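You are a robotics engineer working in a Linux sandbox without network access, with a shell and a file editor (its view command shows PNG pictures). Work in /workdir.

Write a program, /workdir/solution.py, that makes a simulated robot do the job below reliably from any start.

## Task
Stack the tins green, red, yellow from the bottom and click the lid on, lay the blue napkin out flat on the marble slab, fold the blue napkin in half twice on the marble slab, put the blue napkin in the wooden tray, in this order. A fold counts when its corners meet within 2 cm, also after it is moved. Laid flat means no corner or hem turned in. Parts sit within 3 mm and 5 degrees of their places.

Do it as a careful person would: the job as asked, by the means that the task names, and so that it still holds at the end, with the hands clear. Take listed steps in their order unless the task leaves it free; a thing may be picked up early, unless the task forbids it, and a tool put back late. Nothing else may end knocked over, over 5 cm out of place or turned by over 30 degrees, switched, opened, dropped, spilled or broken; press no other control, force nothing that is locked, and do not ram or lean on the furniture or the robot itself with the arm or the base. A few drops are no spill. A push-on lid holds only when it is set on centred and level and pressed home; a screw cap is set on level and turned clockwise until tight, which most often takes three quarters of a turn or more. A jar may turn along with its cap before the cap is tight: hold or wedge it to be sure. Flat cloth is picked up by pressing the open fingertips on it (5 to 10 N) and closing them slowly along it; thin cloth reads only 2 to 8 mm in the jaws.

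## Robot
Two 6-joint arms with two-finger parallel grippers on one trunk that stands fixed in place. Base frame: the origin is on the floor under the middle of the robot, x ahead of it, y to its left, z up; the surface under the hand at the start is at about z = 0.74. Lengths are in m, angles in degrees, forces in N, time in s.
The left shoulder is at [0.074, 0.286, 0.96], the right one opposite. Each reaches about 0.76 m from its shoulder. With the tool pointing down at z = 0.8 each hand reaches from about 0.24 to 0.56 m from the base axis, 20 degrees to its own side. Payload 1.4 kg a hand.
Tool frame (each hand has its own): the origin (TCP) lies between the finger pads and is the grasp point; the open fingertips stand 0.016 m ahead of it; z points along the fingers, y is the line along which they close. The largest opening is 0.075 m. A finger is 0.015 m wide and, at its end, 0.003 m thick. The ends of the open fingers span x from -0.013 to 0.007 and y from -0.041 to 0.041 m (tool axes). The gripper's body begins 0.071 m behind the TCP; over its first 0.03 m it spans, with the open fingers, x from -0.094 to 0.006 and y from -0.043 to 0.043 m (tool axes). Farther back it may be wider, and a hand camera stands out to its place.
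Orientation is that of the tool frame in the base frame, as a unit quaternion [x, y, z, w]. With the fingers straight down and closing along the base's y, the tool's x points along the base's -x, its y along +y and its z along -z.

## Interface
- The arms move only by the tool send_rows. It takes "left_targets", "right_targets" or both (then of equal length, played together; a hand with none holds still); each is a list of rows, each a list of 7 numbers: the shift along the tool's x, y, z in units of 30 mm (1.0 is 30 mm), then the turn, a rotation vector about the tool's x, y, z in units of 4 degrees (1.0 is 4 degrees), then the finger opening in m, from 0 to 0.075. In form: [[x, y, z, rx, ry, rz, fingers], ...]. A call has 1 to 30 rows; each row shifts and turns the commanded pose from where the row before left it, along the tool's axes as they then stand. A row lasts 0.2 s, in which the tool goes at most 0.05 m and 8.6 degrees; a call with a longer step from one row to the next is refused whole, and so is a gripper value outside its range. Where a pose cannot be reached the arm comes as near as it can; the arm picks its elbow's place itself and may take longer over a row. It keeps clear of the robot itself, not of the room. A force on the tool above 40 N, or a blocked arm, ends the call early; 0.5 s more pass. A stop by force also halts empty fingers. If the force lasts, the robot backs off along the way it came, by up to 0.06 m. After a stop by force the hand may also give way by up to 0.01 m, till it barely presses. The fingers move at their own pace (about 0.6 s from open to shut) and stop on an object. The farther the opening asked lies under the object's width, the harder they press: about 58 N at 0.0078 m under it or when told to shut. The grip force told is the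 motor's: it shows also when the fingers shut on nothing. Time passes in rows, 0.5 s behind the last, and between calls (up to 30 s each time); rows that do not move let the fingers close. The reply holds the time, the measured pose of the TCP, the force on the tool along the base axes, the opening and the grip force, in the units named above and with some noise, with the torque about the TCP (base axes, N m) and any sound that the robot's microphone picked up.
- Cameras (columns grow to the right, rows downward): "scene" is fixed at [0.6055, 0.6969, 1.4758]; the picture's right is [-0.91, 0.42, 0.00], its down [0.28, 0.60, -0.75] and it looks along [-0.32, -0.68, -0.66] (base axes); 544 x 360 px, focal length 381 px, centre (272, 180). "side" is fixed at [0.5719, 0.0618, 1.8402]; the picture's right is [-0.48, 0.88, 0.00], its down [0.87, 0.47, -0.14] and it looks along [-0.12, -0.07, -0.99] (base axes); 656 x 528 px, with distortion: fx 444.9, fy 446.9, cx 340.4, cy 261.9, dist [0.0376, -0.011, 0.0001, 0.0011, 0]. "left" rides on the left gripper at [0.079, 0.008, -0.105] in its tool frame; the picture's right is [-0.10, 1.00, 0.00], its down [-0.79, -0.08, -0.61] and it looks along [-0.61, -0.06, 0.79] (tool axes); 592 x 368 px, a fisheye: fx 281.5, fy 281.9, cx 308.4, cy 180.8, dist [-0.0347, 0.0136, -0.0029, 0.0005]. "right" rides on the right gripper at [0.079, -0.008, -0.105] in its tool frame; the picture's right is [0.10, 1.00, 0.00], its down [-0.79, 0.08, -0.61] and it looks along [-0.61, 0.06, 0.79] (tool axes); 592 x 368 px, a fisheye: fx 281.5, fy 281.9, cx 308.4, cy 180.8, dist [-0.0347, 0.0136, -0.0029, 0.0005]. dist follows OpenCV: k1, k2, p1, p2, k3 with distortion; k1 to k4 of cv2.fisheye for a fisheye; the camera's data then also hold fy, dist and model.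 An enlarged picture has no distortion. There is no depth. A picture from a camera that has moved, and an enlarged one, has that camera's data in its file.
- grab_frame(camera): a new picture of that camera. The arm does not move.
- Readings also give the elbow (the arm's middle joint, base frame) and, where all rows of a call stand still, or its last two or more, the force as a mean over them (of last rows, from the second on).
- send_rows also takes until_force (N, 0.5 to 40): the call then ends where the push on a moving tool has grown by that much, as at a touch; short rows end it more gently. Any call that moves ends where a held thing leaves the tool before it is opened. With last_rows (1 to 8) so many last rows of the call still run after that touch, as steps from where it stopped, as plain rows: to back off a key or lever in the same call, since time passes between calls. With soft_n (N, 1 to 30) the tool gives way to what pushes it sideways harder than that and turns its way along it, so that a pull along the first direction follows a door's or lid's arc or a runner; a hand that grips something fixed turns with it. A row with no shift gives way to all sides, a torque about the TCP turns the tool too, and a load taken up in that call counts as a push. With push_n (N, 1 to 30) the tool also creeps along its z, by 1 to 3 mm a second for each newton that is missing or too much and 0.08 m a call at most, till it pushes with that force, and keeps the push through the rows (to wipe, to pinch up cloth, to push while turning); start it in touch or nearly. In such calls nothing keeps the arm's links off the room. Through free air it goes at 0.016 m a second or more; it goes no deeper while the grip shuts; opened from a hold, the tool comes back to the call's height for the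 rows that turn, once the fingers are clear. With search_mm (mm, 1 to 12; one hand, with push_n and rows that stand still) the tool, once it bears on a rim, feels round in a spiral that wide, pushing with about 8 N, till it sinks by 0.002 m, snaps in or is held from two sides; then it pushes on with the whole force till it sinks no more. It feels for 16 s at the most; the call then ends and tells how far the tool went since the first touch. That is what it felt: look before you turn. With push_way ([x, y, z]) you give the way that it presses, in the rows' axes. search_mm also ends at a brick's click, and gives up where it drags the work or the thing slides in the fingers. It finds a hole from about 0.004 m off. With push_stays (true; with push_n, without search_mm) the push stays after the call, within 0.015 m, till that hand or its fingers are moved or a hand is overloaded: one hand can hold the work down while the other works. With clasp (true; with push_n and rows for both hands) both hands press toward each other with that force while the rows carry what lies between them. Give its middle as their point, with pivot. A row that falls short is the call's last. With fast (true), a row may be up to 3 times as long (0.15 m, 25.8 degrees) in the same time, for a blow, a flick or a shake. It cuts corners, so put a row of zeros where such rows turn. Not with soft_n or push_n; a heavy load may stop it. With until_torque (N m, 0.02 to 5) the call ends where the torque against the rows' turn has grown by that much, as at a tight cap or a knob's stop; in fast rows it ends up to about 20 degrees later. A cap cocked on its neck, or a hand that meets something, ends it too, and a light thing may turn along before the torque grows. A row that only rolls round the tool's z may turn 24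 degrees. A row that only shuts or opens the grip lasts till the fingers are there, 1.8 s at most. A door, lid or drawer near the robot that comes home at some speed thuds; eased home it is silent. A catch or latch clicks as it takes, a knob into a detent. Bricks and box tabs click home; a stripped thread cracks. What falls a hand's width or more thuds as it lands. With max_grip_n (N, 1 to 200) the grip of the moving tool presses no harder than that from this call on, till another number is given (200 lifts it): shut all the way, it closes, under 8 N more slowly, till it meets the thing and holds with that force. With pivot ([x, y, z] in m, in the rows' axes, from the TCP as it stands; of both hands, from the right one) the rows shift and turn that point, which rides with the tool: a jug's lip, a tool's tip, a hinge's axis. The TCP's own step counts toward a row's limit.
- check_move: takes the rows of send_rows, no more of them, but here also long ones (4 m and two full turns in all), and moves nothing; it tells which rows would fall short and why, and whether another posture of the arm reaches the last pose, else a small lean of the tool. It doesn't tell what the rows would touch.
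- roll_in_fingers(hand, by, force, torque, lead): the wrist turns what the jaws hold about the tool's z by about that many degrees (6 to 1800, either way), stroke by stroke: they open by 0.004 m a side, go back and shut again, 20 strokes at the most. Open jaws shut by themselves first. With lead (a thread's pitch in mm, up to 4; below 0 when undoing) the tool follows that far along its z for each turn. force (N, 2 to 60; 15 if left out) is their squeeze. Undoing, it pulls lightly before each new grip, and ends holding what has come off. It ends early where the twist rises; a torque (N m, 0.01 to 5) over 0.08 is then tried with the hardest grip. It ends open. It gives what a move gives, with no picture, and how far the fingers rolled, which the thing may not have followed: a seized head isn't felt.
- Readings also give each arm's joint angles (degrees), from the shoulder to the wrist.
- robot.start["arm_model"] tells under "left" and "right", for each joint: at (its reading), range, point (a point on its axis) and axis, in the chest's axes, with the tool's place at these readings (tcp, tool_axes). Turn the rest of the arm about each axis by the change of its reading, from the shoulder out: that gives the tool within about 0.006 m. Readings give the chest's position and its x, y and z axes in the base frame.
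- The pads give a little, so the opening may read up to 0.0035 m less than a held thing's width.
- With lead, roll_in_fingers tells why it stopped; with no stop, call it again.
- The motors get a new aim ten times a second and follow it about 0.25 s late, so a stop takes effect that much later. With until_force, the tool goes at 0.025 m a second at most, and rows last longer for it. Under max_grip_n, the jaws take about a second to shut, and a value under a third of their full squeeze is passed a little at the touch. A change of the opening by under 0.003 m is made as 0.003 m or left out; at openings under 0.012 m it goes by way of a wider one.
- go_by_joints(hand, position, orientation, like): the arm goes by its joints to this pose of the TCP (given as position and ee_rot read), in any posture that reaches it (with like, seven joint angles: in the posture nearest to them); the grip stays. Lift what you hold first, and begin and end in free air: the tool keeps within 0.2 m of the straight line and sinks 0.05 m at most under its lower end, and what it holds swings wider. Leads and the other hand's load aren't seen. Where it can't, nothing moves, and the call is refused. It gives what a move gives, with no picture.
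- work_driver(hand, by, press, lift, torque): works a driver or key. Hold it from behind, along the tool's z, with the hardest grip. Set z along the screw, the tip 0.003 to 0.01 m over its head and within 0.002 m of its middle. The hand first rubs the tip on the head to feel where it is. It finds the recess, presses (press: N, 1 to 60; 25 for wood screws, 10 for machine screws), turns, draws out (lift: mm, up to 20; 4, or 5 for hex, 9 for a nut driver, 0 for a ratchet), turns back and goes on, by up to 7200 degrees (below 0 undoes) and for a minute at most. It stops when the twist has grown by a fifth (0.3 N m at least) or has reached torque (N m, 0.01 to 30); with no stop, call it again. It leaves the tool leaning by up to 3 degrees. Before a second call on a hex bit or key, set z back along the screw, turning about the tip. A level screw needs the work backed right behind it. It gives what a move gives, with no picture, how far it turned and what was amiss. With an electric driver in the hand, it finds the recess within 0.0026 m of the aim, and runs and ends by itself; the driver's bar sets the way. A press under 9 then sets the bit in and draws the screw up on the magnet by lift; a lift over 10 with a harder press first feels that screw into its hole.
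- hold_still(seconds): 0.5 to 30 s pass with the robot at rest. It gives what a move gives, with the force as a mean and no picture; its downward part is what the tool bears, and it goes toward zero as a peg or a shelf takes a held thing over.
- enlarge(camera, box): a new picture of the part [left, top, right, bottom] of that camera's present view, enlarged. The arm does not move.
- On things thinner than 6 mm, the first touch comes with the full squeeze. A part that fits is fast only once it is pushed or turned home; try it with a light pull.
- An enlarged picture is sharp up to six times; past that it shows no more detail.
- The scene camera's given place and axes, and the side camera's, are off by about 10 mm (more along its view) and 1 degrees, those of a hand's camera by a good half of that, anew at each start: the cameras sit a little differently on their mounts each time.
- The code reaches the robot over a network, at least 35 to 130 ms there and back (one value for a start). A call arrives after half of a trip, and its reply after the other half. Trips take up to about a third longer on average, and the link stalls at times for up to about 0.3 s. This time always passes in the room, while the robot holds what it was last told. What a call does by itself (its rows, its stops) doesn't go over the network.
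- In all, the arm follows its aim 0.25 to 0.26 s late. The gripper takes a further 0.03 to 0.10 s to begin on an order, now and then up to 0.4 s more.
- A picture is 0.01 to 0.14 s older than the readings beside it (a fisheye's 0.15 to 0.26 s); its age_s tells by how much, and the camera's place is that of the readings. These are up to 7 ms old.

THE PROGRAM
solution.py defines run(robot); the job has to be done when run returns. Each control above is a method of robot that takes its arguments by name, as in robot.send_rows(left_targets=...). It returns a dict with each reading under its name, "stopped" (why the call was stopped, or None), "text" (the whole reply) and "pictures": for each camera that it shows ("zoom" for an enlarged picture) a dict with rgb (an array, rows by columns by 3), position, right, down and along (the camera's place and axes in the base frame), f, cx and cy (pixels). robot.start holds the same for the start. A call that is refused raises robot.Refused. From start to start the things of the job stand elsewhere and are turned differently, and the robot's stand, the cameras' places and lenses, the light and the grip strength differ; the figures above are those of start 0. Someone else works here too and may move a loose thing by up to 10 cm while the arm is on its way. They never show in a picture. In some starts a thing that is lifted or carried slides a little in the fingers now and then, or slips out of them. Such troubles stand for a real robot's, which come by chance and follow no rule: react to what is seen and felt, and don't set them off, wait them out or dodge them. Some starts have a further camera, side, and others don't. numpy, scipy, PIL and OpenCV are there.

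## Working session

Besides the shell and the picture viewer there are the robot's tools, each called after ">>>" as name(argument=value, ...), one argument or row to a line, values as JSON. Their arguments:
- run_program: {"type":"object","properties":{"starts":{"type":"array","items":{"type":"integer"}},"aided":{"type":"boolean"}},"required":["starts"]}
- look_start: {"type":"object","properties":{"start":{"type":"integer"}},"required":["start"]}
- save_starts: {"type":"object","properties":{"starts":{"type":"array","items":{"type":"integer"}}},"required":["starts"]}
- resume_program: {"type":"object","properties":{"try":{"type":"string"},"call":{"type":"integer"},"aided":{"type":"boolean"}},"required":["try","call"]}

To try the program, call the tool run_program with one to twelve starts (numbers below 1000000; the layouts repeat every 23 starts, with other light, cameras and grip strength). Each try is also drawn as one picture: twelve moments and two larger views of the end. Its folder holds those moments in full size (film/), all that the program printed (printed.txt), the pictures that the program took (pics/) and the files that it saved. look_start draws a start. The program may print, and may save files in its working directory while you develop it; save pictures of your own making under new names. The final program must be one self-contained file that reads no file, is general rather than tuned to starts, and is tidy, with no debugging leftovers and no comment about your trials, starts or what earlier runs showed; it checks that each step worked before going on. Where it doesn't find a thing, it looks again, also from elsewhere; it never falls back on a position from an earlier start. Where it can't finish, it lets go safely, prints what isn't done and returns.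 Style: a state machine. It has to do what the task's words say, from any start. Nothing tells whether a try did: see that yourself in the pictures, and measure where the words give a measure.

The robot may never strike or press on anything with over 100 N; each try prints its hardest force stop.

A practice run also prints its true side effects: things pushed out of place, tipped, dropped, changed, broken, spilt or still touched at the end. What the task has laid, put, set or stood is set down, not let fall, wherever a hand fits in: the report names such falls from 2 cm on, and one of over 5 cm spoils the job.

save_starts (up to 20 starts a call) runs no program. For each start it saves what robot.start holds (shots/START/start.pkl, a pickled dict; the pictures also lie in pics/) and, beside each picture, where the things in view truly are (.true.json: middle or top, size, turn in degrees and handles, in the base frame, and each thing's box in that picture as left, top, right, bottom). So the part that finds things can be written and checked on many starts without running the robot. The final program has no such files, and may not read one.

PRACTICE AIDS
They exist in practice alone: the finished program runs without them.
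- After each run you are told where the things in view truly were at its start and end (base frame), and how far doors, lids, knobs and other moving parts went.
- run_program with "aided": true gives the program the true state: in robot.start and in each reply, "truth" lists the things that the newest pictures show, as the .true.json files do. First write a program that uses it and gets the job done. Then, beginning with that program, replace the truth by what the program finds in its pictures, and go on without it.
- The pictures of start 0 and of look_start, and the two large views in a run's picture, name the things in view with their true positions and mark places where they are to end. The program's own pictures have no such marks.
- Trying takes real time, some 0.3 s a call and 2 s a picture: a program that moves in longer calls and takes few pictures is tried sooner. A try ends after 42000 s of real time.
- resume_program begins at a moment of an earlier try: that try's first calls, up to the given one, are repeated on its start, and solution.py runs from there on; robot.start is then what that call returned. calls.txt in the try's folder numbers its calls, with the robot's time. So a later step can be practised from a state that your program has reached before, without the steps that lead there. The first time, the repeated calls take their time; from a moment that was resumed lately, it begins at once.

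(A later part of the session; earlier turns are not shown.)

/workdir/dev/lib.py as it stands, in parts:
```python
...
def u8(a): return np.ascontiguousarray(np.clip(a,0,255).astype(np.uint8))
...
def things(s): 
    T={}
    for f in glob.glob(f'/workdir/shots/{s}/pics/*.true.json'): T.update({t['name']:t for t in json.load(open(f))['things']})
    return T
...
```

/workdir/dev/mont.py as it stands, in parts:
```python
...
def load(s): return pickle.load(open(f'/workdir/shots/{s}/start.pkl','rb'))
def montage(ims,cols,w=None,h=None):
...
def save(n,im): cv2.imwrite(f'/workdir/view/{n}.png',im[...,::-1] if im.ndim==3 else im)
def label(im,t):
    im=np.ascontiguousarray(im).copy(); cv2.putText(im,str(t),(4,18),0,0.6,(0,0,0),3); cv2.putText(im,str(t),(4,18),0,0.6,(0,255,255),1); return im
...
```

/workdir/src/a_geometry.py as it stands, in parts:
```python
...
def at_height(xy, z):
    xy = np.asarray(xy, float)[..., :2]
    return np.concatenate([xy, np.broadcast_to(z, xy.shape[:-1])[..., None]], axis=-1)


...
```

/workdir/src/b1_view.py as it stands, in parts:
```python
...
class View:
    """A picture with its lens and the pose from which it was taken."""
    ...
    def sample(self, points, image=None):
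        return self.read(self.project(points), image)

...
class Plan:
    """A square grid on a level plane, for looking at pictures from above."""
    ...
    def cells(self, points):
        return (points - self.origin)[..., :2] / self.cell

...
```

```bash
cd /workdir; cat src/b2_tiffin.py src/d_tiffin.py; cat dev/v.py dev/logs.sh dev/mont.py dev/ed.py dev/mkexp.sh
```

```text
# ---------------------------------------------------------------- seeing the tiffin

def wall_colours(rgb):
    """Which pixels have the colour of each tin's wall."""
    red, green, blue = np.moveaxis(rgb + 1, -1, 0)
    return {"green": (green > 1.02 * red) & (green > 1.15 * blue),
            "red": (green < 0.42 * red) & (red > 50),
            "yellow": (blue < 0.29 * red) & (green > 0.56 * red) & (green < 0.95 * red) & (red > 70)}


def edge_strength(rgb):
    """How sharply the colour changes along scans; changes of hue count more than those of light."""
    logs = np.log(rgb + 12)
    return 5 * norm(ndimage.gaussian_filter1d(logs - 0.6 * logs.mean(-1, keepdims=True), 1.5, axis=1, order=1))


def greyness(rgb):
    return np.clip(2.5 - np.ptp(np.log(rgb + 12), axis=-1) / 0.35, 0, 1) * ~wall_colours(rgb)["green"]


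def bead_response(rgb):
    """How well each place on outward scans fits the middle of a tin's steel bead."""
    half = round(BEAD_RADIUS / SCAN_STEP)
    edges = np.sqrt(edge_strength(rgb))
    both = (np.roll(edges, half, 1) + np.roll(edges, -half, 1)) / 2
    return (both * ndimage.uniform_filter1d(greyness(rgb), 2 * half - 3, axis=1)) ** 2


def lid_edge_response(rgb):
    """How well each place on outward scans fits the edge of the grey lid."""
    return edge_strength(rgb) * np.roll(greyness(rgb), 5, 1)


def fit_circle(view, guess, radius, response, doubt, loose):
    """Fits a circle that lies within doubt of the origin of a frame; returns its frame and the share of it found.

    loose gives how far the circle may be off in height (m) and in tilt (radians).
    """
    spokes = ring(0, 1.0, 120)
    offsets = np.arange(-doubt - 0.008, doubt + 0.008, SCAN_STEP)
    eye = apply(inverse(guess), view.eye)
    slant = np.hypot(1, (spokes @ eye - radius) / eye[2])

    def scan(frame):
        points = apply(frame, spokes[:, None] * (radius + slant[:, None] * offsets)[..., None])
        shown = ndimage.minimum_filter1d(view.shows(points), 17, axis=1)
        return points, np.tanh(response(view.sample(points))) * shown

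    shifts = Plan(np.zeros(3), doubt, 0.0007).points.reshape(-1, 3)
    shifts = shifts[norm(shifts) <= doubt]
    along = shifts @ spokes.T
    crossings = along + np.sqrt(radius ** 2 - norm(shifts)[:, None] ** 2 + along ** 2)
    votes = ndimage.gaussian_filter1d(np.sqrt(scan(guess)[1]), 2 + 500 * loose[0], axis=1)
    totals = votes[np.arange(len(spokes)), np.searchsorted(offsets, (crossings - radius) / slant)].sum(1)
    values = np.r_[shifts[totals.argmax()], 0, 0]
    spread = np.array([1, 1, loose[0], loose[1], loose[1]])

    def misses(values, points):
        back = inverse(guess @ small_pose(np.r_[values, 0]))
        origin = apply(back, view.eye)
        rays = apply(back, points) - origin
        return norm(origin - rays * origin[2] / rays[:, 2:]) - radius

    for window in (0.004, 0.0025, 0.002):
        points, scores = scan(guess @ small_pose(np.r_[values, 0]))
        scores *= np.abs(offsets) < window
        points = points[np.arange(len(spokes)), scores.argmax(1)][scores.max(1) > 0.07]
        values = least_squares(lambda v: np.r_[tamed(misses(v, points), window / 5) / 0.0004, 2 * v / spread], values).x
    return guess @ small_pose(np.r_[values, 0]), np.sum(np.abs(misses(values, points)) < 0.0005) / len(spokes)


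def fit_part(view, name, guess, doubt=0.012, loose=(0.001, 0.005)):
    """Fits a tin's rim or the lid's edge."""
    if name == "lid":
        return fit_circle(view, guess, LID_RADIUS, lid_edge_response, doubt, loose)
    return fit_circle(view, guess, RIM_RADIUS, bead_response, doubt, loose)


def ring_mean(image, plan, inner, outer):
    distance = norm(Plan(np.zeros(3), np.ceil(outer / plan.cell) * plan.cell, plan.cell).points)
    kernel = (distance >= inner) & (distance <= outer)
    return cv2.filter2D(image.astype(np.float32), -1, kernel / kernel.sum())


def part_candidates(view, name, around):
    """Up to three places on the level of around where a part's rim may have its middle, the likeliest first."""
    plan = Plan(around + (KNOB_HEIGHT - 0.005 if name == "lid" else -0.01) * UP, 0.4, 0.002)
    rgb, shown = view.sample(plan.points), view.shows(plan.points)
    if name == "lid":
        grey = shown & (rgb.min(-1) > 0.55 * rgb.max(-1))
        light = np.log(rgb.mean(-1) + 12)
        knob = ring_mean(light, plan, 0.018, 0.04) - ring_mean(light, plan, 0, 0.01)
        score = (np.clip(knob / 0.6, 0, 1) * ring_mean(grey, plan, 0, 0.04) * ring_mean(shown, plan, 0, 0.016) ** 4
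                 * ring_mean(rgb.max(-1) > 70, plan, 0.05, 0.06) * ring_mean(rgb.max(-1) < 110, plan, 0, 0.01))
    else:
        score = 3 * ring_mean(wall_colours(rgb)[name] & shown, plan, RIM_RADIUS - 0.005, RIM_RADIUS + 0.002)
    for _ in range(3):
        if score.max() < 0.2:
            break
        place = plan.best(score)
        score[norm(plan.points - place) < 0.03] = 0
        yield at_height(place, around[2])


def is_part(view, name, rim):
    """Whether a circle with this frame has the part's dark knob or coloured wall."""
    if name == "lid":
        knob, dome = (view.sample(apply(rim, ring(z * UP, radius, 30))) for z, radius in ((0.013, 0.009), (0, 0.036)))
        return np.percentile(knob, 40) < 0.7 * np.median(dome) and np.median(dome[:, 2] - dome[:, 0]) < 12
    points = apply(rim, ring(-0.008 * UP, RIM_RADIUS, 90))
    votes = {colour: np.mean(match & view.shows(points)) for colour, match in wall_colours(view.sample(points)).items()}
    return votes[name] == max(votes.values()) > 0.1


# ---------------------------------------------------------------- handling the tiffin

PARTS = ("green", "red", "yellow", "lid")


class Tiffin:
    """The tins and the lid: where they are, how far the stack has got, and how they are moved."""

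    def __init__(self, rig):
        self.rig = rig
        self.places = {}
        self.stack = [PARTS[0]]
        self.carrier, self.load, self.grip, self.origin = None, None, None, None

    @property
    def next(self):
        return (*PARTS, None)[len(self.stack)]

    @staticmethod
    def own_height(name):
        return LID_HEIGHT if name == "lid" else RIM_HEIGHT

    def resting(self, name, spot):
        """Where a part's rim is if the part, or the stack that it tops, stands at a spot."""
        tiers = self.stack.index(name) if name in self.stack else 0
        return self.rig.on_surface(spot) + (self.own_height(name) + tiers * TIN_PITCH) * UP

    def seat(self, name):
        """Where the rim of the next part belongs."""
        return self.places[self.stack[-1]] + (LID_PITCH if name == "lid" else TIN_PITCH) * UP

    def record(self, name, place):
        self.places[name] = place
        self.rig.posts[name] = (place + 0.004 * UP, LID_RADIUS)
        if name == "lid":
            self.rig.posts["knob"] = (place + KNOB_HEIGHT * UP, 0.013)

    def forget(self, name):
        self.places.pop(name, None)
        for post in (name, "knob") if name == "lid" else (name,):
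            self.rig.posts.pop(post, None)

    # ------------------------------------------------------------ finding

    def spot(self, view, name, around):
        """Looks for a part in a view and records where it is."""
        guesses = [self.resting(name, place) for place in part_candidates(view, name, self.resting(name, around))]
        if name == self.next and self.stack[-1] in self.places:
            guesses.insert(0, self.seat(name))
        fits = [fit_part(view, name, pose(np.eye(3), guess), 0.016, (0.002, 0.02)) for guess in guesses]
        fits = [(rim, found) for rim, found in fits if found > 0.4 and is_part(view, name, rim)]
        if fits:
            self.record(name, max(fits, key=lambda fit: fit[1])[0][:3, 3])
        return bool(fits)

    def survey(self):
        """Finds the top of the stack and the loose parts: where they were last seen, then all round the slab."""
        rig, missing = self.rig, list(PARTS[len(self.stack) - 1:])
        zones = [(name, self.places[name]) for name in missing if name in self.places]
        zones += [(None, rig.slab.centre + [x, y, 0]) for x, far in ((-0.1, 0.3), (-0.05, 0.15), (-0.1, 0.42), (0.03, 0.33))
                  for y in (far, -far)]
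        for sought, zone in zones:
            if missing and sought in missing + [None]:
                arm = rig.nearer(zone)
                rig.rest(rig.other(arm))
                view = rig.go_look(arm, disc(zone, 0.19))
                missing = [name for name in missing if not self.spot(view, name, zone)]
                if self.next not in missing and self.stack[-1] in missing and self.is_on_stack(self.next):
                    missing.remove(self.stack[-1])
        if missing:
            raise Setback("not in sight: " + ", ".join(missing))

    def is_on_stack(self, name):
        return self.stack[-1] in self.places and norm(self.places[name] - self.seat(name)) < 0.025

    def refind(self, arm, name):
        """Measures a part from close by, where it is expected; returns the frame of its rim."""
        view = self.rig.look(arm, ring(self.places[name], 0.075))
        rim, found = fit_part(view, name, pose(np.eye(3), self.places[name]), 0.02, (0.004, 0.06))
        if found < 0.35 or not is_part(view, name, rim):
            raise Setback(f"the {name} part is not where it was")
        self.record(name, rim[:3, 3])
        return rim

    # ------------------------------------------------------------ planning

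    def holds(self, arm, name, grip, place, opening=0.04):
        """Hand poses all round a part's axis that hold it at a place, and their costs."""
        yaws = np.radians(np.arange(-100, 101, 10))
        poses = pose(yawed(arm.outward(place) + yaws), place) @ inverse(grip)
        own = (name, "knob") if name == "lid" else (name,)
        costs = sum(self.rig.strain(arm, shifted(poses, lift * UP), opening, own) for lift in (0, 0.045))
        return poses, costs + 0.3 * yaws ** 2

    def best_hold(self, arm, name, grip, place):
        poses, costs = self.holds(arm, name, grip, place)
        return poses[costs.argmin()], costs.min()

    def best_grip(self, arm, name, start, goal):
        """The part's pose in the hand that suits both ends of a way best, and its cost."""
        bites = [[0, 0, KNOB_HEIGHT - 0.012]] if name == "lid" else [[0, side * RIM_RADIUS, -0.014] for side in (-1, 1)]
        options = []
        for bite, tilt in itertools.product(bites, np.radians([0, 10, 20, 30])):
            grip = shifted(inverse(hand_pose(bite, 0.0, tilt)), [-0.003, 0, 0])
            cost = sum(self.best_hold(arm, name, grip, place)[1] for place in (start, goal))
            options.append((grip, cost + 2 * (tilt - 0.17) ** 2))
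        return min(options, key=lambda option: option[1])

    def plan(self, name):
        """The arm, grip and goal for a part's next trip: onto the stack, or to where the other arm can take over."""
        rig, start, seat = self.rig, self.places[name], self.seat(name)
        builder = rig.nearer(seat)
        for arm in rig.arms:
            rig.rest(arm)
        grip, cost = self.best_grip(builder, name, start, seat)
        trips = [(cost - 1.5, builder, grip, seat)]
        if cost > 1.5:
            helper = rig.other(builder)
            spots = [self.resting(name, spot) for spot in Plan([0.35, 0, 0], 0.12, 0.02).points.reshape(-1, 3)]
            spots += list(Plan(self.resting(name, rig.slab.centre), 0.12, 0.04).points.reshape(-1, 3))
            spots = [spot for spot in spots if rig.slab.beyond(spot) < -0.06 and self.is_free(name, spot, 0.12)]
            for spot in sorted(spots, key=lambda spot: max(arm.distance(spot) for arm in rig.arms))[:12:4]:
                grip, cost = self.best_grip(helper, name, start, spot)
                trips.append((cost + self.best_grip(builder, name, spot, seat)[1], helper, grip, spot))
        cost, *trip = min(trips, key=lambda trip: trip[0])
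        if np.isinf(cost):
            raise Setback(f"the {name} part is out of reach")
        return trip

    def is_free(self, name, spot, room):
        return all(norm(level(spot - place)) > room for other, place in self.places.items() if other != name)

    # ------------------------------------------------------------ moving a part

    def pick_up(self, arm, name, grip):
        rig = self.rig
        hold = self.best_hold(arm, name, grip, self.places[name])[0]
        rig.travel(arm, shifted(hold, 0.06 * UP), 0.046 if name == "lid" else 0.03)
        for lift in (0.04, 0.025):
            rig.go(arm, shifted(hold, lift * UP))
            hold = shifted(hold, self.refind(arm, name)[:3, 3] - (hold @ grip)[:3, 3])
        rig.go(arm, hold, 0.012)
        rig.settle({arm: hold}, 0.0012)
        rig.set_jaws({arm: 0.0})
        self.carrier, self.load, self.grip, self.origin = arm, name, grip, self.places[name]
        self.forget(name)
        rig.go(arm, shifted(hold, 0.018 * UP), 0.008)
        self.check_grip()

    def check_grip(self):
        """Measures how the carried part sits in the hand; returns the view."""
        arm, name = self.carrier, self.load
        view = self.rig.look(arm, ring(self.held[:3, 3], 0.07))
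        rim, found = fit_part(view, name, self.held, 0.012, (0.004, 0.12))
        if found < 0.35:
            rim, found = fit_part(view, name, rim, 0.012, (0.004, 0.12))
        if found < 0.35 or gap(rim, self.held)[0] > 0.012:
            raise Setback(f"the {name} part does not sit in the hand")
        self.grip = inverse(arm.pose) @ rim
        return view

    @property
    def held(self):
        return self.carrier.pose @ self.grip

    def hand_for(self, place, yaw=None):
        """The hand pose that holds the carried part level at a place."""
        return pose(yawed(bearing(self.held[:3, 0]) if yaw is None else yaw), place) @ inverse(self.grip)

    def carry(self, goal):
        """Takes the part to just over a goal, low above whatever it passes."""
        rig, arm, name = self.rig, self.carrier, self.load
        start = self.held[:3, 3]
        end_yaw = bearing((self.best_hold(arm, name, self.grip, goal)[0] @ self.grip)[:3, 0])
        rolls = wrap(np.array([bearing(self.held[:3, 0]), end_yaw]) - arm.outward(np.array([start, goal])))
        way = np.linspace(start, goal, 25)
        floor = np.where(rig.slab.beyond(way) < 0.06, rig.slab.centre[2], rig.table)
        for top, radius in (post for other, post in rig.posts.items() if other != "mast"):
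            floor = np.where(norm(level(way - top)) < radius + 0.06, np.maximum(floor, top[2]), floor)
        way[:, 2] = (floor - 2 * norm(level(way[:, None] - way))).max(1) + self.own_height(name) + 0.012
        route = self.hand_for(way, arm.outward(way) + np.linspace(*rolls, len(way)))
        for _ in range(12):
            tight = rig.clearance(arm, arm.solve(route)[0], arm.opening) < 0.008
            route[1:-1, 2, 3] += 0.01 * ndimage.maximum_filter1d(tight[1:-1], 3)
        rig.follow({arm: route}, 0.025)

    def aim_at_stack(self):
        """Brings the carried part over the stack's top, both seen in the same pictures."""
        rig, arm, base = self.rig, self.carrier, self.stack[-1]
        for doubt in (0.015, 0.005):
            rig.settle({arm: self.hand_for(self.seat(self.load) + 0.022 * UP)}, 0.0015)
            rim, found = fit_part(self.check_grip(), base, pose(np.eye(3), self.places[base]), doubt, (0.001, 0.003))
            if found < 0.16:
                raise Setback("the stack is not where it was")
            self.record(base, rim[:3, 3])

    def lower(self, goal):
        """Lowers the carried part, level and in small checked steps, till it rests at the goal."""
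        rig, arm, yaw = self.rig, self.carrier, bearing(self.held[:3, 0])
        rig.settle({arm: self.hand_for(goal + 0.011 * UP, yaw)}, 0.001, 3)
        self.check_grip()
        for lift, tries in ((0.009, 5), (0.006, 3), (0.003, 2), (-0.002, 1)):
            rig.settle({arm: self.hand_for(goal + lift * UP, yaw)}, 0.0008, tries)

    def press_home(self):
        """Presses the part onto the stack: a tin lightly, the lid till it snaps in."""
        rig, arm = self.rig, self.carrier
        relaxed = arm.aim
        rig.press({arm: -4 * UP})
        for _ in range(10):
            if self.load == "lid" and not self.has_snapped() and norm(arm.force) < 33:
                rig.press({arm: -4 * UP})
        rig.swing({arm: relaxed}, 0.015)

    def has_snapped(self):
        return "snap" in self.rig.sounds or "click" in self.rig.sounds

    def let_go(self):
        rig, arm = self.rig, self.carrier
        self.carrier = None
        rig.set_jaws({arm: arm.opening + 0.024})
        rig.go(arm, shifted(arm.pose, 0.04 * UP), 0.012)

    def put_back(self):
        """Sets a part that is still in the hand down where it came from."""
        if self.carrier is None:
            return
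        try:
            if self.carrier.opening > 0.0015:
                if norm(level(self.held[:3, 3] - self.origin)) > 0.02:
                    self.carry(self.origin)
                self.rig.go(self.carrier, self.hand_for(self.origin), 0.008)
        finally:
            self.record(self.load, self.held[:3, 3])
            self.let_go()

    def move_next(self):
        """Takes the next part one trip further, and counts it to the stack if it is then seated there."""
        name = self.next
        arm, grip, goal = self.plan(name)
        onto_stack = np.allclose(goal, self.seat(name))
        if onto_stack and not self.is_on_stack(name):
            self.check_stack(arm)
        self.pick_up(arm, name, grip)
        self.carry(self.seat(name) if onto_stack else goal)
        if onto_stack:
            self.aim_at_stack()
            goal, self.rig.sounds = self.seat(name), ""
        self.lower(goal)
        if onto_stack:
            self.press_home()
        self.record(name, goal)
        if name == "lid" and onto_stack and self.has_snapped():
            self.stack.append(name)
        self.let_go()
        rim = self.refind(arm, name)
        if name != "lid" and onto_stack and norm(rim[:2, 2]) < 0.04 and rim[2, 3] < goal[2] + 0.0045:
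            self.stack.append(name)

    def check_stack(self, arm):
        """Measures the stack's top from close by."""
        base = self.stack[-1]
        grip = inverse(hand_pose(0.04 * UP, 0.0, 0.2))
        self.rig.travel(arm, self.best_hold(arm, base, grip, self.places[base])[0])
        self.refind(arm, base)
#!/usr/bin/env python3
# v.py run lo hi [cols size tagfilter]
from lib import *
a=sys.argv[1:]
os.system("rm -f /workdir/view/v.png"); vs=views(a[0],int(a[1]),int(a[2])); cols=int(a[3]) if len(a)>3 else 4; sz=int(a[4]) if len(a)>4 else 400
if len(a)>5: vs=[d for d in vs if any(t in d['tag'] for t in a[5].split(','))]
print(len(vs)); save('v',montage([label(u8(d['v'].rgb),f"{d['n']} {d['tag']}") for d in vs],cols,sz,sz))
#!/bin/bash
# logs.sh RUN [grep pattern] [width]
for d in /workdir/runs/$1*; do echo "== $(basename $d)"; grep -v "^    \|^$\|Traceback" $d/log.txt | grep -E "${2:-.}" | sed "s/np.float64//g" | cut -c1-${3:-170}; done
import pickle,cv2,numpy as np,sys
def load(s): return pickle.load(open(f'/workdir/shots/{s}/start.pkl','rb'))
def montage(ims,cols,w=None,h=None):
    w=w or max(i.shape[1] for i in ims); h=h or max(i.shape[0] for i in ims)
    rows=(len(ims)+cols-1)//cols
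    M=np.zeros((rows*h,cols*w,3),np.uint8)
    for k,i in enumerate(ims):
        if i.ndim==2: i=np.dstack([i]*3)
        s=min(w/i.shape[1],h/i.shape[0])
        if s!=1: i=cv2.resize(i,(int(i.shape[1]*s),int(i.shape[0]*s)),interpolation=cv2.INTER_AREA if s<1 else cv2.INTER_CUBIC)
        M[k//cols*h:k//cols*h+i.shape[0],k%cols*w:k%cols*w+i.shape[1]]=i
    return M
def save(n,im): cv2.imwrite(f'/workdir/view/{n}.png',im[...,::-1] if im.ndim==3 else im)
def label(im,t):
    im=np.ascontiguousarray(im).copy(); cv2.putText(im,str(t),(4,18),0,0.6,(0,0,0),3); cv2.putText(im,str(t),(4,18),0,0.6,(0,255,255),1); return im
if __name__=='__main__':
    save('scenes',montage([label(load(s)['pictures']['scene']['rgb'],s) for s in range(20)],4,480,318))
    print([s for s in range(40) if 'side' not in load(s)['pictures']])
    save('sides',montage([label(load(s)['pictures']['side']['rgb'],s) for s in range(22) if 'side' in load(s)['pictures']][:16],4,480,386))
def ed(f,*pairs):
    f='/workdir/'+f; s=open(f).read()
    for a,b in zip(pairs[::2],pairs[1::2]):
        assert s.count(a)==1,(s.count(a),a)
        s=s.replace(a,b)
    open(f,'w').write(s)
#!/bin/bash
cd /workdir; cat "$@" > solution.py; python3 -m py_compile solution.py
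```

```bash
cd /workdir; ls runs; python3 -c "
import sys; sys.path.insert(0,'dev')
from lib import *
for s in range(23):
    T=things(s); n=T['blue napkin']; print(s, np.array(T['marble slab']['top'])[:2], (np.array(n['own_corners'])*1e3).round().astype(int).tolist(), n['lies_open'], n['top_z'], 'tray',np.array(T['wooden tray'].get('centre',T['wooden tray'].get('top')))[:2].round(2))
print(T['blue napkin']); print(T.keys()); print(T['wooden tray'],T['lunch tray'])
"; cat exp/d1.py exp/d2.py | head -80
```

```text
003_start0
004_start1
004_start13
004_start16
005_start1
006_start1
007_start1
008_start1
009_start1
009_start2
009_start6
010_start17
010_start7
011_start1
011_start17
011_start7
012_start0
012_start10
012_start13
012_start17
012_start2
012_start20
012_start4
012_start7
013_start0
013_start11
013_start13
013_start16
013_start20
013_start4
014_start1
014_start7
015_start1
015_start11
015_start17
015_start20
015_start4
015_start7
016_start1
017_start1
018_start1
019_start1
020_start1
021_start1
022_start1
023_start1
024_start1
025_start1
026_start1
027_start1
028_start1
029_start1
030_start1
031_start1
0 [ 0.46 -0.06] [[573, -392, 741], [646, -455, 744], [631, -390, 747], [474, -369, 741]] 0.16 0.809 tray [0.54 0.25]
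1 [ 0.41 -0.01] [[548, -266, 741], [613, -341, 743], [574, -261, 790], [461, -209, 741]] 0.17 0.799 tray [0.5  0.32]
2 [ 0.41 -0.01] [[539, -291, 741], [620, -354, 741], [563, -262, 741], [437, -247, 742]] 0.16 0.823 tray [0.48 0.3 ]
3 [ 0.41 -0.01] [[471, -356, 741], [581, -354, 741], [487, -323, 741], [366, -420, 741]] 0.17 0.811 tray [0.46 0.31]
4 [0.36 0.14] [[456, -116, 741], [556, -129, 741], [475, -92, 743], [381, -144, 748]] 0.15 0.811 tray [0.51 0.46]
5 [0.41 0.19] [[524, -86, 741], [611, -138, 744], [543, -66, 755], [422, -77, 741]] 0.18 0.812 tray [0.51 0.51]
6 [ 0.41 -0.01] [[482, -309, 741], [552, -374, 743], [506, -305, 762], [385, -307, 741]] 0.16 0.812 tray [0.5  0.32]
7 [0.46 0.29] [[634, 24, 741], [712, -54, 741], [673, 46, 741], [528, 56, 742]] 0.17 0.806 tray [0.53 0.6 ]
8 [0.41 0.19] [[470, -72, 741], [555, -134, 742], [531, -54, 741], [413, -50, 741]] 0.16 0.802 tray [0.54 0.51]
9 [ 0.36 -0.06] [[482, -379, 741], [581, -429, 741], [509, -363, 752], [408, -371, 741]] 0.16 0.807 tray [0.5  0.27]
10 [0.41 0.29] [[541, 50, 741], [631, -1, 741], [584, 57, 775], [444, 34, 740]] 0.18 0.81 tray [0.5  0.61]
11 [0.36 0.24] [[506, 1, 741], [571, -73, 741], [549, 10, 747], [410, -6, 741]] 0.17 0.815 tray [0.44 0.57]
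12 [0.41 0.29] [[563, 10, 741], [651, -32, 743], [579, 42, 743], [472, -9, 745]] 0.16 0.815 tray [0.48 0.6 ]
13 [0.46 0.04] [[629, -228, 741], [708, -301, 741], [673, -215, 741], [505, -163, 741]] 0.18 0.811 tray [0.54 0.37]
def f(job,rig,H):
    L,R=rig.arms; X,Y,Z=S=rig.slab.centre
    rig.posts['r0']=(np.array([0.258,-0.249,0.79]),0.045)
    fixed('side',rig.slab.centre,0.2); c=at_height(nap(),Z)
    fixed('scene',c[2]+[0.02,0.02,0],0.07); fixed('scene',c[0]-[0.02,0.02,0],0.07); c[2,0]=0.256
    c=flipfold(rig,H,{L:c[0]-0.045*ey,R:c[3]+0.045*ey},{L:c[1]-0.045*ey,R:c[2]+0.045*ey},-ex,0.028,0.036,7)
    c=flipfold(rig,H,{R:(c[2]+c[3])/2+0.06*ex},{R:(c[0]+c[1])/2+0.06*ex},ey,0.032,0.044,8)
script(f,'015_start1',409,84)
def f(job,rig,H):
    L,R=rig.arms; X,Y,Z=rig.slab.centre; ex,ey=np.eye(3)[:2]
    rig.posts['r0']=(np.array([0.258,-0.249,0.79]),0.045)
    def done(sw):
        for a in sw: close_up(rig,a)
        H.release(sw); nap('released')
        for a in rig.arms: rig.rest(a)
        fixed('side',rig.slab.centre,0.2); fixed('scene',rig.slab.centre,0.2); return nap()
    rig.wait(); fixed('side',rig.slab.centre,0.2); c=at_height(nap(),Z); P={}
    P,cost=H.plan_pinches({a:(c[k]+[0.009,-0.014*s,0],0.0) for a,k,s in ((L,1,1),(R,2,-1))}); log([desc(p) for p in P.values()],cost)
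    H.pinch(P,0.03); nap('pinched')
    for a in rig.arms: close_up(rig,a)
    W={}
    for a,k,s in ((L,0,1),(R,3,-1)):
        g=c[k]+[-0.024,-0.014*s,0.006]; t=np.array([0.12,0.3,0.5,0.7,0.88,1])[:,None]
        W[a]=a.tip+t*(g-a.tip)+0.10*np.sin(np.pi*t)*UP
    H.carry(W,0,0.3*ex,0.02); nap('carried'); log([desc(a.pose) for a in rig.arms],L.tip,R.tip)
    rig.settle({a:pose(a.pose[:3,:3],W[a][-1]) for a in W},0.002,3); nap('settled'); log(L.tip,R.tip)
    c=at_height(done({a:0.025*ex for a in W}),Z)
    mid=(c[2]+c[3])/2-0.075*ex; goal=(c[0]+c[1])/2-0.075*ex
    P,cost=H.plan_pinches({R:(mid+0.011*ey,np.pi/2)})
    H.pinch(P,0.04); nap('pinched'); close_up(rig,R,0.1)
    g=goal+[0,-0.03,0.01]; w=R.tip+t*(g-R.tip)+0.10*np.sin(np.pi*t)*UP
    H.carry({R:w[:4]},0,0*ey,0.02); fixed('scene',rig.slab.centre,0.2)
    H.carry({R:w[4:]},0,0.3*ey,0.02); nap('carried');fixed('scene',rig.slab.centre,0.2)
    rig.settle({R:pose(R.pose[:3,:3],g)},0.002,3)
    done({R:0.03*ey})
script(f,'015_start1',409,84)Traceback (most recent call last):
  File "<string>", line 5, in <module>
    T=things(s); n=T['blue napkin']; print(s, np.array(T['marble slab']['top'])[:2], (np.array(n['own_corners'])*1e3).round().astype(int).tolist(), n['lies_open'], n['top_z'], 'tray',np.array(T['wooden tray'].get('centre',T['wooden tray'].get('top')))[:2].round(2))
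                                                                                                                                                                                                ~^^^^^^^^^^^^^^^
KeyError: 'wooden tray'
```

```bash
cd /workdir; cat > /tmp/a.py <<'E'
import sys; sys.path.insert(0,'dev')
from lib import *
ims=[]
for s in range(40):
    st=load(s)
    if 'side' not in st['pictures']: continue
    T=things(s); n=T['blue napkin']; c=np.array(n['own_corners'])
    v=View(st['pictures']['side'])
    pl=Plan(at_height(c.mean(0),0.75),0.17,0.001)
    im=u8(v.sample(pl.points))
    for i,p in enumerate(c): 
        q=tuple(pl.cells(p).astype(int).tolist()); cv2.circle(im,q,3,(255,0,0),1); cv2.putText(im,str(i),q,0,0.5,(255,255,0))
    ims.append(label(im,s))
    if len(ims)==15: break
save('v',montage(ims,5,340,340))
for s in range(14,40):
    T=things(s); n=T['blue napkin']; print(s, np.array(T['marble slab']['top'])[:2], (np.array(n['own_corners'])*1e3).round().astype(int).tolist(), n['lies_open'], n['top_z'])
print(things(0)['blue napkin'])
E
python3 /tmp/a.py; ls runs/005_start1 runs/008_start1 runs/016_start1
```

```text
14 [ 0.46 -0.06] [[572, -357, 741], [667, -417, 741], [626, -327, 741], [459, -315, 743]] 0.19 0.807
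15 [0.41 0.29] [[559, 53, 741], [631, -2, 742], [590, 61, 778], [464, 24, 741]] 0.21 0.798
16 [ 0.51 -0.01] [[617, -330, 741], [698, -381, 742], [666, -309, 741], [546, -318, 741]] 0.14 0.812
17 [ 0.51 -0.11] [[625, -359, 741], [715, -406, 741], [668, -347, 760], [572, -343, 741]] 0.15 0.802
18 [0.36 0.04] [[514, -252, 741], [584, -333, 741], [559, -217, 741], [412, -189, 759]] 0.18 0.801
19 [0.46 0.04] [[585, -218, 741], [664, -288, 742], [629, -214, 753], [497, -205, 742]] 0.16 0.805
20 [ 0.51 -0.01] [[616, -297, 741], [724, -296, 741], [639, -253, 741], [496, -283, 744]] 0.19 0.799
21 [ 0.41 -0.01] [[531, -342, 741], [628, -400, 741], [582, -347, 774], [443, -370, 750]] 0.19 0.802
22 [ 0.41 -0.01] [[514, -322, 741], [610, -371, 741], [546, -313, 771], [438, -337, 740]] 0.18 0.807
23 [ 0.46 -0.06] [[573, -392, 741], [646, -455, 744], [631, -390, 747], [474, -369, 741]] 0.16 0.809
24 [ 0.41 -0.01] [[548, -266, 741], [613, -341, 743], [574, -261, 790], [461, -209, 741]] 0.17 0.799
25 [ 0.41 -0.01] [[539, -291, 741], [620, -354, 741], [563, -262, 741], [437, -247, 742]] 0.16 0.823
26 [ 0.41 -0.01] [[471, -356, 741], [581, -354, 741], [487, -323, 741], [366, -420, 741]] 0.17 0.811
27 [0.36 0.14] [[456, -116, 741], [556, -129, 741], [475, -92, 743], [381, -144, 748]] 0.15 0.811
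28 [0.41 0.19] [[524, -86, 741], [611, -138, 744], [543, -67, 755], [422, -77, 741]] 0.18 0.812
29 [ 0.41 -0.01] [[482, -309, 741], [552, -374, 743], [506, -305, 762], [385, -307, 741]] 0.16 0.812
30 [0.46 0.29] [[634, 24, 741], [712, -54, 741], [673, 46, 741], [528, 56, 742]] 0.17 0.806
31 [0.41 0.19] [[470, -73, 741], [555, -134, 742], [531, -54, 741], [413, -50, 741]] 0.16 0.802
32 [ 0.36 -0.06] [[482, -379, 741], [581, -429, 741], [509, -363, 752], [408, -371, 741]] 0.16 0.807
33 [0.41 0.29] [[541, 50, 741], [631, -1, 741], [584, 57, 775], [444, 34, 740]] 0.18 0.81
34 [0.36 0.24] [[506, 1, 741], [571, -73, 741], [549, 10, 747], [410, -6, 741]] 0.17 0.815
35 [0.41 0.29] [[563, 10, 741], [651, -32, 743], [579, 42, 743], [472, -9, 745]] 0.16 0.815
36 [0.46 0.04] [[629, -228, 741], [708, -301, 741], [673, -215, 741], [505, -163, 741]] 0.18 0.811
37 [ 0.46 -0.06] [[572, -357, 741], [667, -417, 741], [626, -327, 741], [459, -315, 743]] 0.19 0.807
38 [0.41 0.29] [[559, 53, 741], [631, -2, 742], [590, 60, 778], [464, 24, 741]] 0.21 0.798
39 [ 0.51 -0.01] [[617, -330, 741], [698, -381, 742], [666, -309, 741], [546, -318, 741]] 0.14 0.812
{'name': 'blue napkin', 'centre': [0.556, -0.423, 0.765], 'corners': [[0.463, -0.452, 0.76], [0.646, -0.455, 0.744], [0.653, -0.41, 0.741], [0.474, -0.369, 0.741]], 'top_z': 0.809, 'own_corners': [[0.573, -0.392, 0.741], [0.646, -0.455, 0.744], [0.631, -0.39, 0.747], [0.474, -0.369, 0.741]], 'lies_open': 0.16, 'box': [93, 193, 153, 253]}
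runs/005_start1:
calls.txt
film
film.png
log.pkl
log.txt
pics
printed.txt
solution.py

runs/008_start1:
calls.txt
film
film.png
log.pkl
log.txt
pics
printed.txt
solution.py

runs/016_start1:
calls.txt
film
film.png
log.txt
pics
printed.txt
solution.py
v
```

View /workdir/view/v.png

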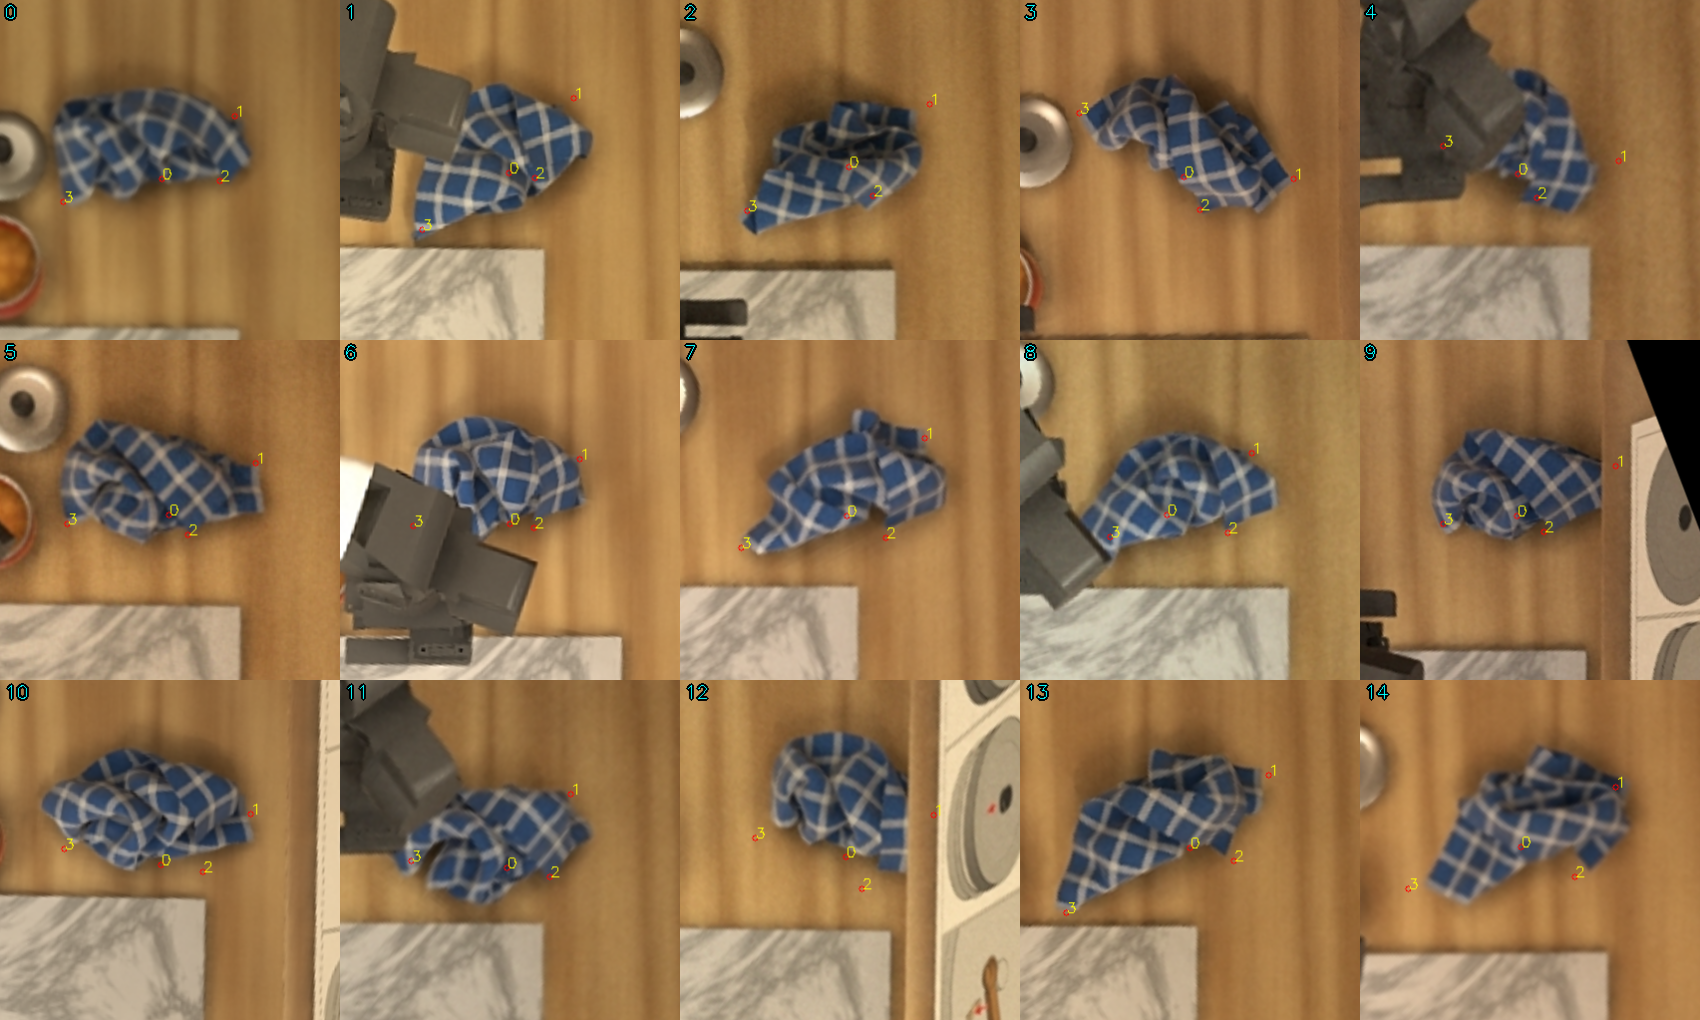

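```bash
cd /workdir; dev/logs.sh 015 "PLAN|aimed|SETBACK|STATE|REPLY|refind" 150 | grep -v "STATE -> find_parts" | awk '/refind/{c++; if(c%1==0) print; next} {print}' | grep -v "refind" | cut -c1-150 | head -120; cat dev/t_tins.py
```

```text
== 015_start1
[91 134s 108r] STATE -> move_part
[92 135s 110r] PLAN red left [0.298  0.2408 0.8235]
[123 168s 142r]   aimed (array([-2.,  7., 62.]), 3) [-1.4  3.5 63.5]
[144 186s 163r] STATE -> move_part
[145 188s 165r] PLAN yellow left [0.3046 0.2399 0.8667]
[173 217s 194r]   aimed (array([-1.,  3., 62.]), 4) [ 1.3 -0.4 61.5]
[189 230s 209r] STATE -> move_part
[190 232s 211r] PLAN yellow left [0.3047 0.2392 0.8665]
[213 256s 237r]   aimed (array([-4., -2., 66.]), 3) [-0.1 -0.  62.4]
[233 273s 256r] STATE -> move_part
[234 275s 258r] PLAN yellow left [0.3032 0.2402 0.8669]
[260 301s 285r]   aimed (array([-6., -3., 66.]), 3) [-0.3 -0.3 62.5]
[278 316s 303r] STATE -> move_part
[279 319s 304r] PLAN lid right [0.29   0.     0.7561]
[310 350s 334r] STATE -> move_part
[311 354s 336r] PLAN lid left [0.3037 0.2397 0.8689]
[334 379s 359r]   aimed (array([-2.,  1., 53.]), 0) [-1.1  0.3 24.9]
[359 401s 395r] STATE -> move_part
[360 403s 397r] SETBACK move_part Setback('the lid part is out of reach') ['move_part', 'move_next', 'plan']
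[363 406s 400r] STATE -> move_part
[364 409s 402r] PLAN lid left [0.304  0.2397 0.8678]
[388 434s 429r]   aimed (array([-1.,  0., 53.]), 0) [-0.4  0.4 24.1]
[403 446s 448r]   REPLY send_rows None ['heard: snap'] [15.0, 8.3, 0.0, 116.1, 55.1, 89.7, -2.6] [-40.0, -11.1, 0.0, 100.4, 66.8, 91.4, 4.7]
[408 450s 452r] STATE -> find_napkin
[409 453s 454r] STATE -> done
== 015_start11
[78 105s 92r] STATE -> move_part
[79 110s 96r] PLAN red left [0.2066 0.4651 0.8239]
[104 139s 129r]   aimed (array([-1., -1., 60.]), 1) [-0.5 -1.  60.1]
[123 155s 150r] STATE -> move_part
[124 157s 152r] PLAN yellow left [0.2072 0.4636 0.8662]
[155 188s 181r]   aimed (array([ 0., -1., 60.]), 1) [ 0.2 -1.1 61.2]
[171 201s 198r] STATE -> move_part
[172 202s 199r] PLAN lid left [0.2069 0.4649 0.868 ]
[189 225s 222r]   REPLY send_rows None ["left hand out of reach, approached as far as the arm can: row 24 (row 24: the arm would meet the robot's body
[189 225s 222r] SETBACK move_part Setback('the arm was stopped: out of reach') ['move_part', 'move_next', 'carry', 'follow', 'send']
[190 226s 223r]   REPLY send_rows None ["left hand out of reach, approached as far as the arm can: row 1 (row 1: the arm would meet the robot's body; 
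[191 227s 224r]   REPLY send_rows None ['heard: thud'] [16.0, -19.1, 0.0, 136.1, 56.3, 90.9, 1.3] [-35.9, -10.2, 0.0, 100.4, 71.6, 90.8, 2.8]
[195 232s 228r] STATE -> move_part
[196 235s 230r] PLAN lid left [0.2067 0.4634 0.8657]
[220 262s 257r]   aimed (array([ 1.,  1., 54.]), 0) [ 1.5  0.  24.1]
[236 276s 276r]   REPLY send_rows None ['heard: snap'] [-47.5, 6.6, 0.0, 119.1, 59.5, 91.3, -1.9] [-35.9, -10.2, 0.0, 100.4, 71.6, 90.8, 2.8]
[241 280s 281r] STATE -> find_napkin
[242 282s 282r] STATE -> done
== 015_start17
[79 112s 98r] STATE -> move_part
[80 116s 101r] PLAN red right [0.39   0.     0.7938]
[112 148s 134r] STATE -> move_part
[113 151s 136r] PLAN red left [0.4007 0.1476 0.8227]
[144 183s 169r]   aimed (array([ 0.,  2., 61.]), 3) [ 1.2 -0.3 61.9]
[164 200s 188r] STATE -> move_part
[165 202s 190r] PLAN yellow left [0.4005 0.1482 0.8691]
[197 235s 225r]   aimed (array([-1., -1., 62.]), 3) [-0.5 -1.3 61.3]
[216 250s 244r] STATE -> move_part
[217 253s 246r] PLAN yellow left [0.4017 0.1481 0.8693]
[237 275s 268r]   aimed (array([ 0.,  2., 63.]), 3) [-0.5  0.9 61.4]
[257 292s 288r] STATE -> move_part
[258 294s 289r] PLAN yellow left [0.4013 0.147  0.8703]
[280 318s 314r]   aimed (array([ 1.,  2., 63.]), 3) [-0.2 -0.9 61.4]
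[300 334s 335r] STATE -> move_part
[301 337s 337r] PLAN yellow left [0.4013 0.1473 0.8709]
[323 360s 364r]   aimed (array([ 0.,  2., 64.]), 3) [ 0.2  0.2 61.2]
[344 377s 385r] STATE -> move_part
[345 380s 387r] PLAN yellow left [0.3999 0.1479 0.8716]
[367 403s 411r]   aimed (array([ 0.,  3., 67.]), 2) [-0.2  0.4 63.5]
[387 421s 432r] STATE -> move_part
[388 424s 434r] PLAN yellow left [0.3995 0.1475 0.872 ]
[411 448s 461r]   aimed (array([ 1.,  2., 66.]), 3) [-0.2 -0.4 63.1]
[429 462s 479r] STATE -> move_part
[430 465s 481r] PLAN yellow left [0.3999 0.1467 0.8721]
[451 488s 504r]   aimed (array([ 0.,  4., 66.]), 3) [-0.1  0.7 62.7]
[473 506s 525r] STATE -> move_part
[474 509s 526r] PLAN yellow left [0.3999 0.1465 0.8722]
[498 534s 551r]   aimed (array([ 1.,  2., 65.]), 3) [ 0.3  0.2 62.9]
[514 548s 568r] STATE -> move_part
[515 551s 570r] PLAN yellow left [0.3991 0.1454 0.8715]
[540 576s 596r]   aimed (array([ 0.,  3., 65.]), 3) [-0.9 -0.3 61.6]
[562 595s 617r] STATE -> move_part
[563 598s 619r] PLAN yellow left [0.3995 0.1456 0.8721]
[590 625s 649r]   aimed (array([ 0.,  3., 64.]), 3) [-0.2  0.2 60.4]
[612 643s 672r] STATE -> move_part
== 015_start20
[79 102s 89r] STATE -> move_part
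[80 106s 92r] PLAN red right [0.39   0.     0.7942]
[111 137s 123r] STATE -> move_part
[112 141s 126r] PLAN red left [0.3904 0.2624 0.8234]
[137 167s 155r]   aimed (array([ 0., -1., 62.]), 1) [ 0.4 -0.4 62.6]
[157 183s 174r] STATE -> move_part
[158 186s 176r] PLAN yellow left [0.3904 0.2627 0.8659]
[178 204s 195r]   REPLY send_rows stopped in row 6 (left hand): the held thing left the tool; the commanded pose is now the measured one ['stopped in 
[178 204s 195r] SETBACK move_part Setback('the arm was stopped: stopped in row 6 (left hand): the held thing left the tool; the commanded pose is now 
[187 219s 206r] STATE -> move_part
[188 221s 207r] PLAN yellow left [0.3912 0.2622 0.8617]
[208 239s 224r]   REPLY send_rows stopped in row 6 (left hand): the held thing left the tool; the commanded pose is now the measured one ['stopped in 
[208 239s 224r] SETBACK move_part Setback('the arm was stopped: stopped in row 6 (left hand): the held thing left the tool; the commanded pose is now 
[217 250s 234r] STATE -> move_part
[218 252s 235r] PLAN yellow left [0.3921 0.2631 0.8623]
[239 272s 254r]   REPLY send_rows stopped in row 10 (left hand): the held thing left the tool; the commanded pose is now the measured one ['stopped in
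[239 272s 254r] SETBACK move_part Setback('the arm was stopped: stopped in row 10 (left hand): the held thing left the tool; the commanded pose is now
[251 290s 268r] STATE -> move_part
[252 294s 270r] PLAN yellow left [0.3909 0.2563 0.862 ]
[280 322s 299r]   aimed (array([-3.,  3., 62.]), 4) [ 0.3 -0.6 61.7]
[295 333s 315r] STATE -> move_part
[296 335s 316r] PLAN yellow left [0.3907 0.2568 0.8656]
[319 359s 343r]   aimed (array([-3., -1., 60.]), 3) [-0.2 -0.2 59.3]
[337 373s 361r] STATE -> move_part
[338 375s 362r] PLAN lid right [0.39   0.     0.7562]
[373 408s 392r] STATE -> move_part
[374 412s 395r] PLAN lid left [0.3899 0.2572 0.8678]
[400 438s 423r]   aimed (array([ 1.,  1., 53.]), 0) [ 1.2  0.2 24.1]
[415 450s 440r]   REPLY send_rows None ['heard: snap'] [6.9, 13.3, 0.0, 109.8, 44.1, 88.8, -1.9] [-39.2, -15.8, 0.0, 103.3, 66.4, 93.2, 1.2]
[420 455s 445r] STATE -> find_napkin
[421 457s 446r] STATE -> done
== 015_start4
[104 154s 129r] SETBACK find_parts Setback('not in sight: red') ['find_parts', 'survey']
[112 168s 140r] STATE -> move_part
[113 174s 143r] PLAN red left [0.2992 0.411  0.8232]
[143 206s 178r]   aimed (array([ 0.,  0., 62.]), 0) [ 1.   0.2 62.9]
[161 222s 197r] STATE -> move_part
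import sys,time; sys.path.insert(0,'/workdir/dev')
from lib import *
E={}
for s in (0,4,11,13,16,20):
    for d in views(f'013_start{s}',73,106):
        v=d['v']
        for n in ('green','red','yellow','lid'):
            c=at_height([t for k,t in d['truth'].items() if n in k][0]['centre'],d['slab'].centre[2]-.01+(LID_HEIGHT if n=='lid' else RIM_HEIGHT))
            sl=d['slab']; c=at_height(sl.centre+yawed(sl.yaw)@(c-d['truth']['marble slab']['top']),c[2])
            vis=v.shows(ring(c,.043,30)).mean(); got=None
            for p in part_candidates(v,n,at_height(v.eye,c[2])+[.1,0,0]):
                F,q=fit_part(v,n,pose(np.eye(3),p),.016)
                if q>.35 and is_part(v,n,F): got=F; break
            if got is None:
                if vis>.85: print('missed',s,d['n'],n)
            elif norm(F[:3,3]-c)>.008: print('false',s,d['n'],n,q,F[:3,3]-c)
            elif norm(v.eye-c)<.235 and vis>.75:
                G,q2=fit_part(v,n,F,.004,(.01,.1)); E.setdefault(n,[]).append(np.r_[q2,(G[:3,3]-c)*1e3,np.degrees(G[:2,2])])
for n,e in E.items(): print(n,len(e),np.mean(e,0).round(1),np.std(e,0).round(1))
for n,nm in ((96,'red'),(100,'red'),(106,'red'),(123,'red'),(142,'yellow'),(146,'yellow'),(168,'yellow')):
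    d=views('014_start7',n,n)[0]; v=d['v']; F=pose(np.eye(3),apply(d['hand'],np.array([-3,-42.8,-14])/1e3))
    F,q=fit_part(v,nm,F,.012,(.004,.12)); print(n,(apply(inverse(d['hand']),F[:3,3])*1e3).round(1),round(q,2),np.degrees((inverse(d['hand'])@F)[:2,2]).round(1))
```

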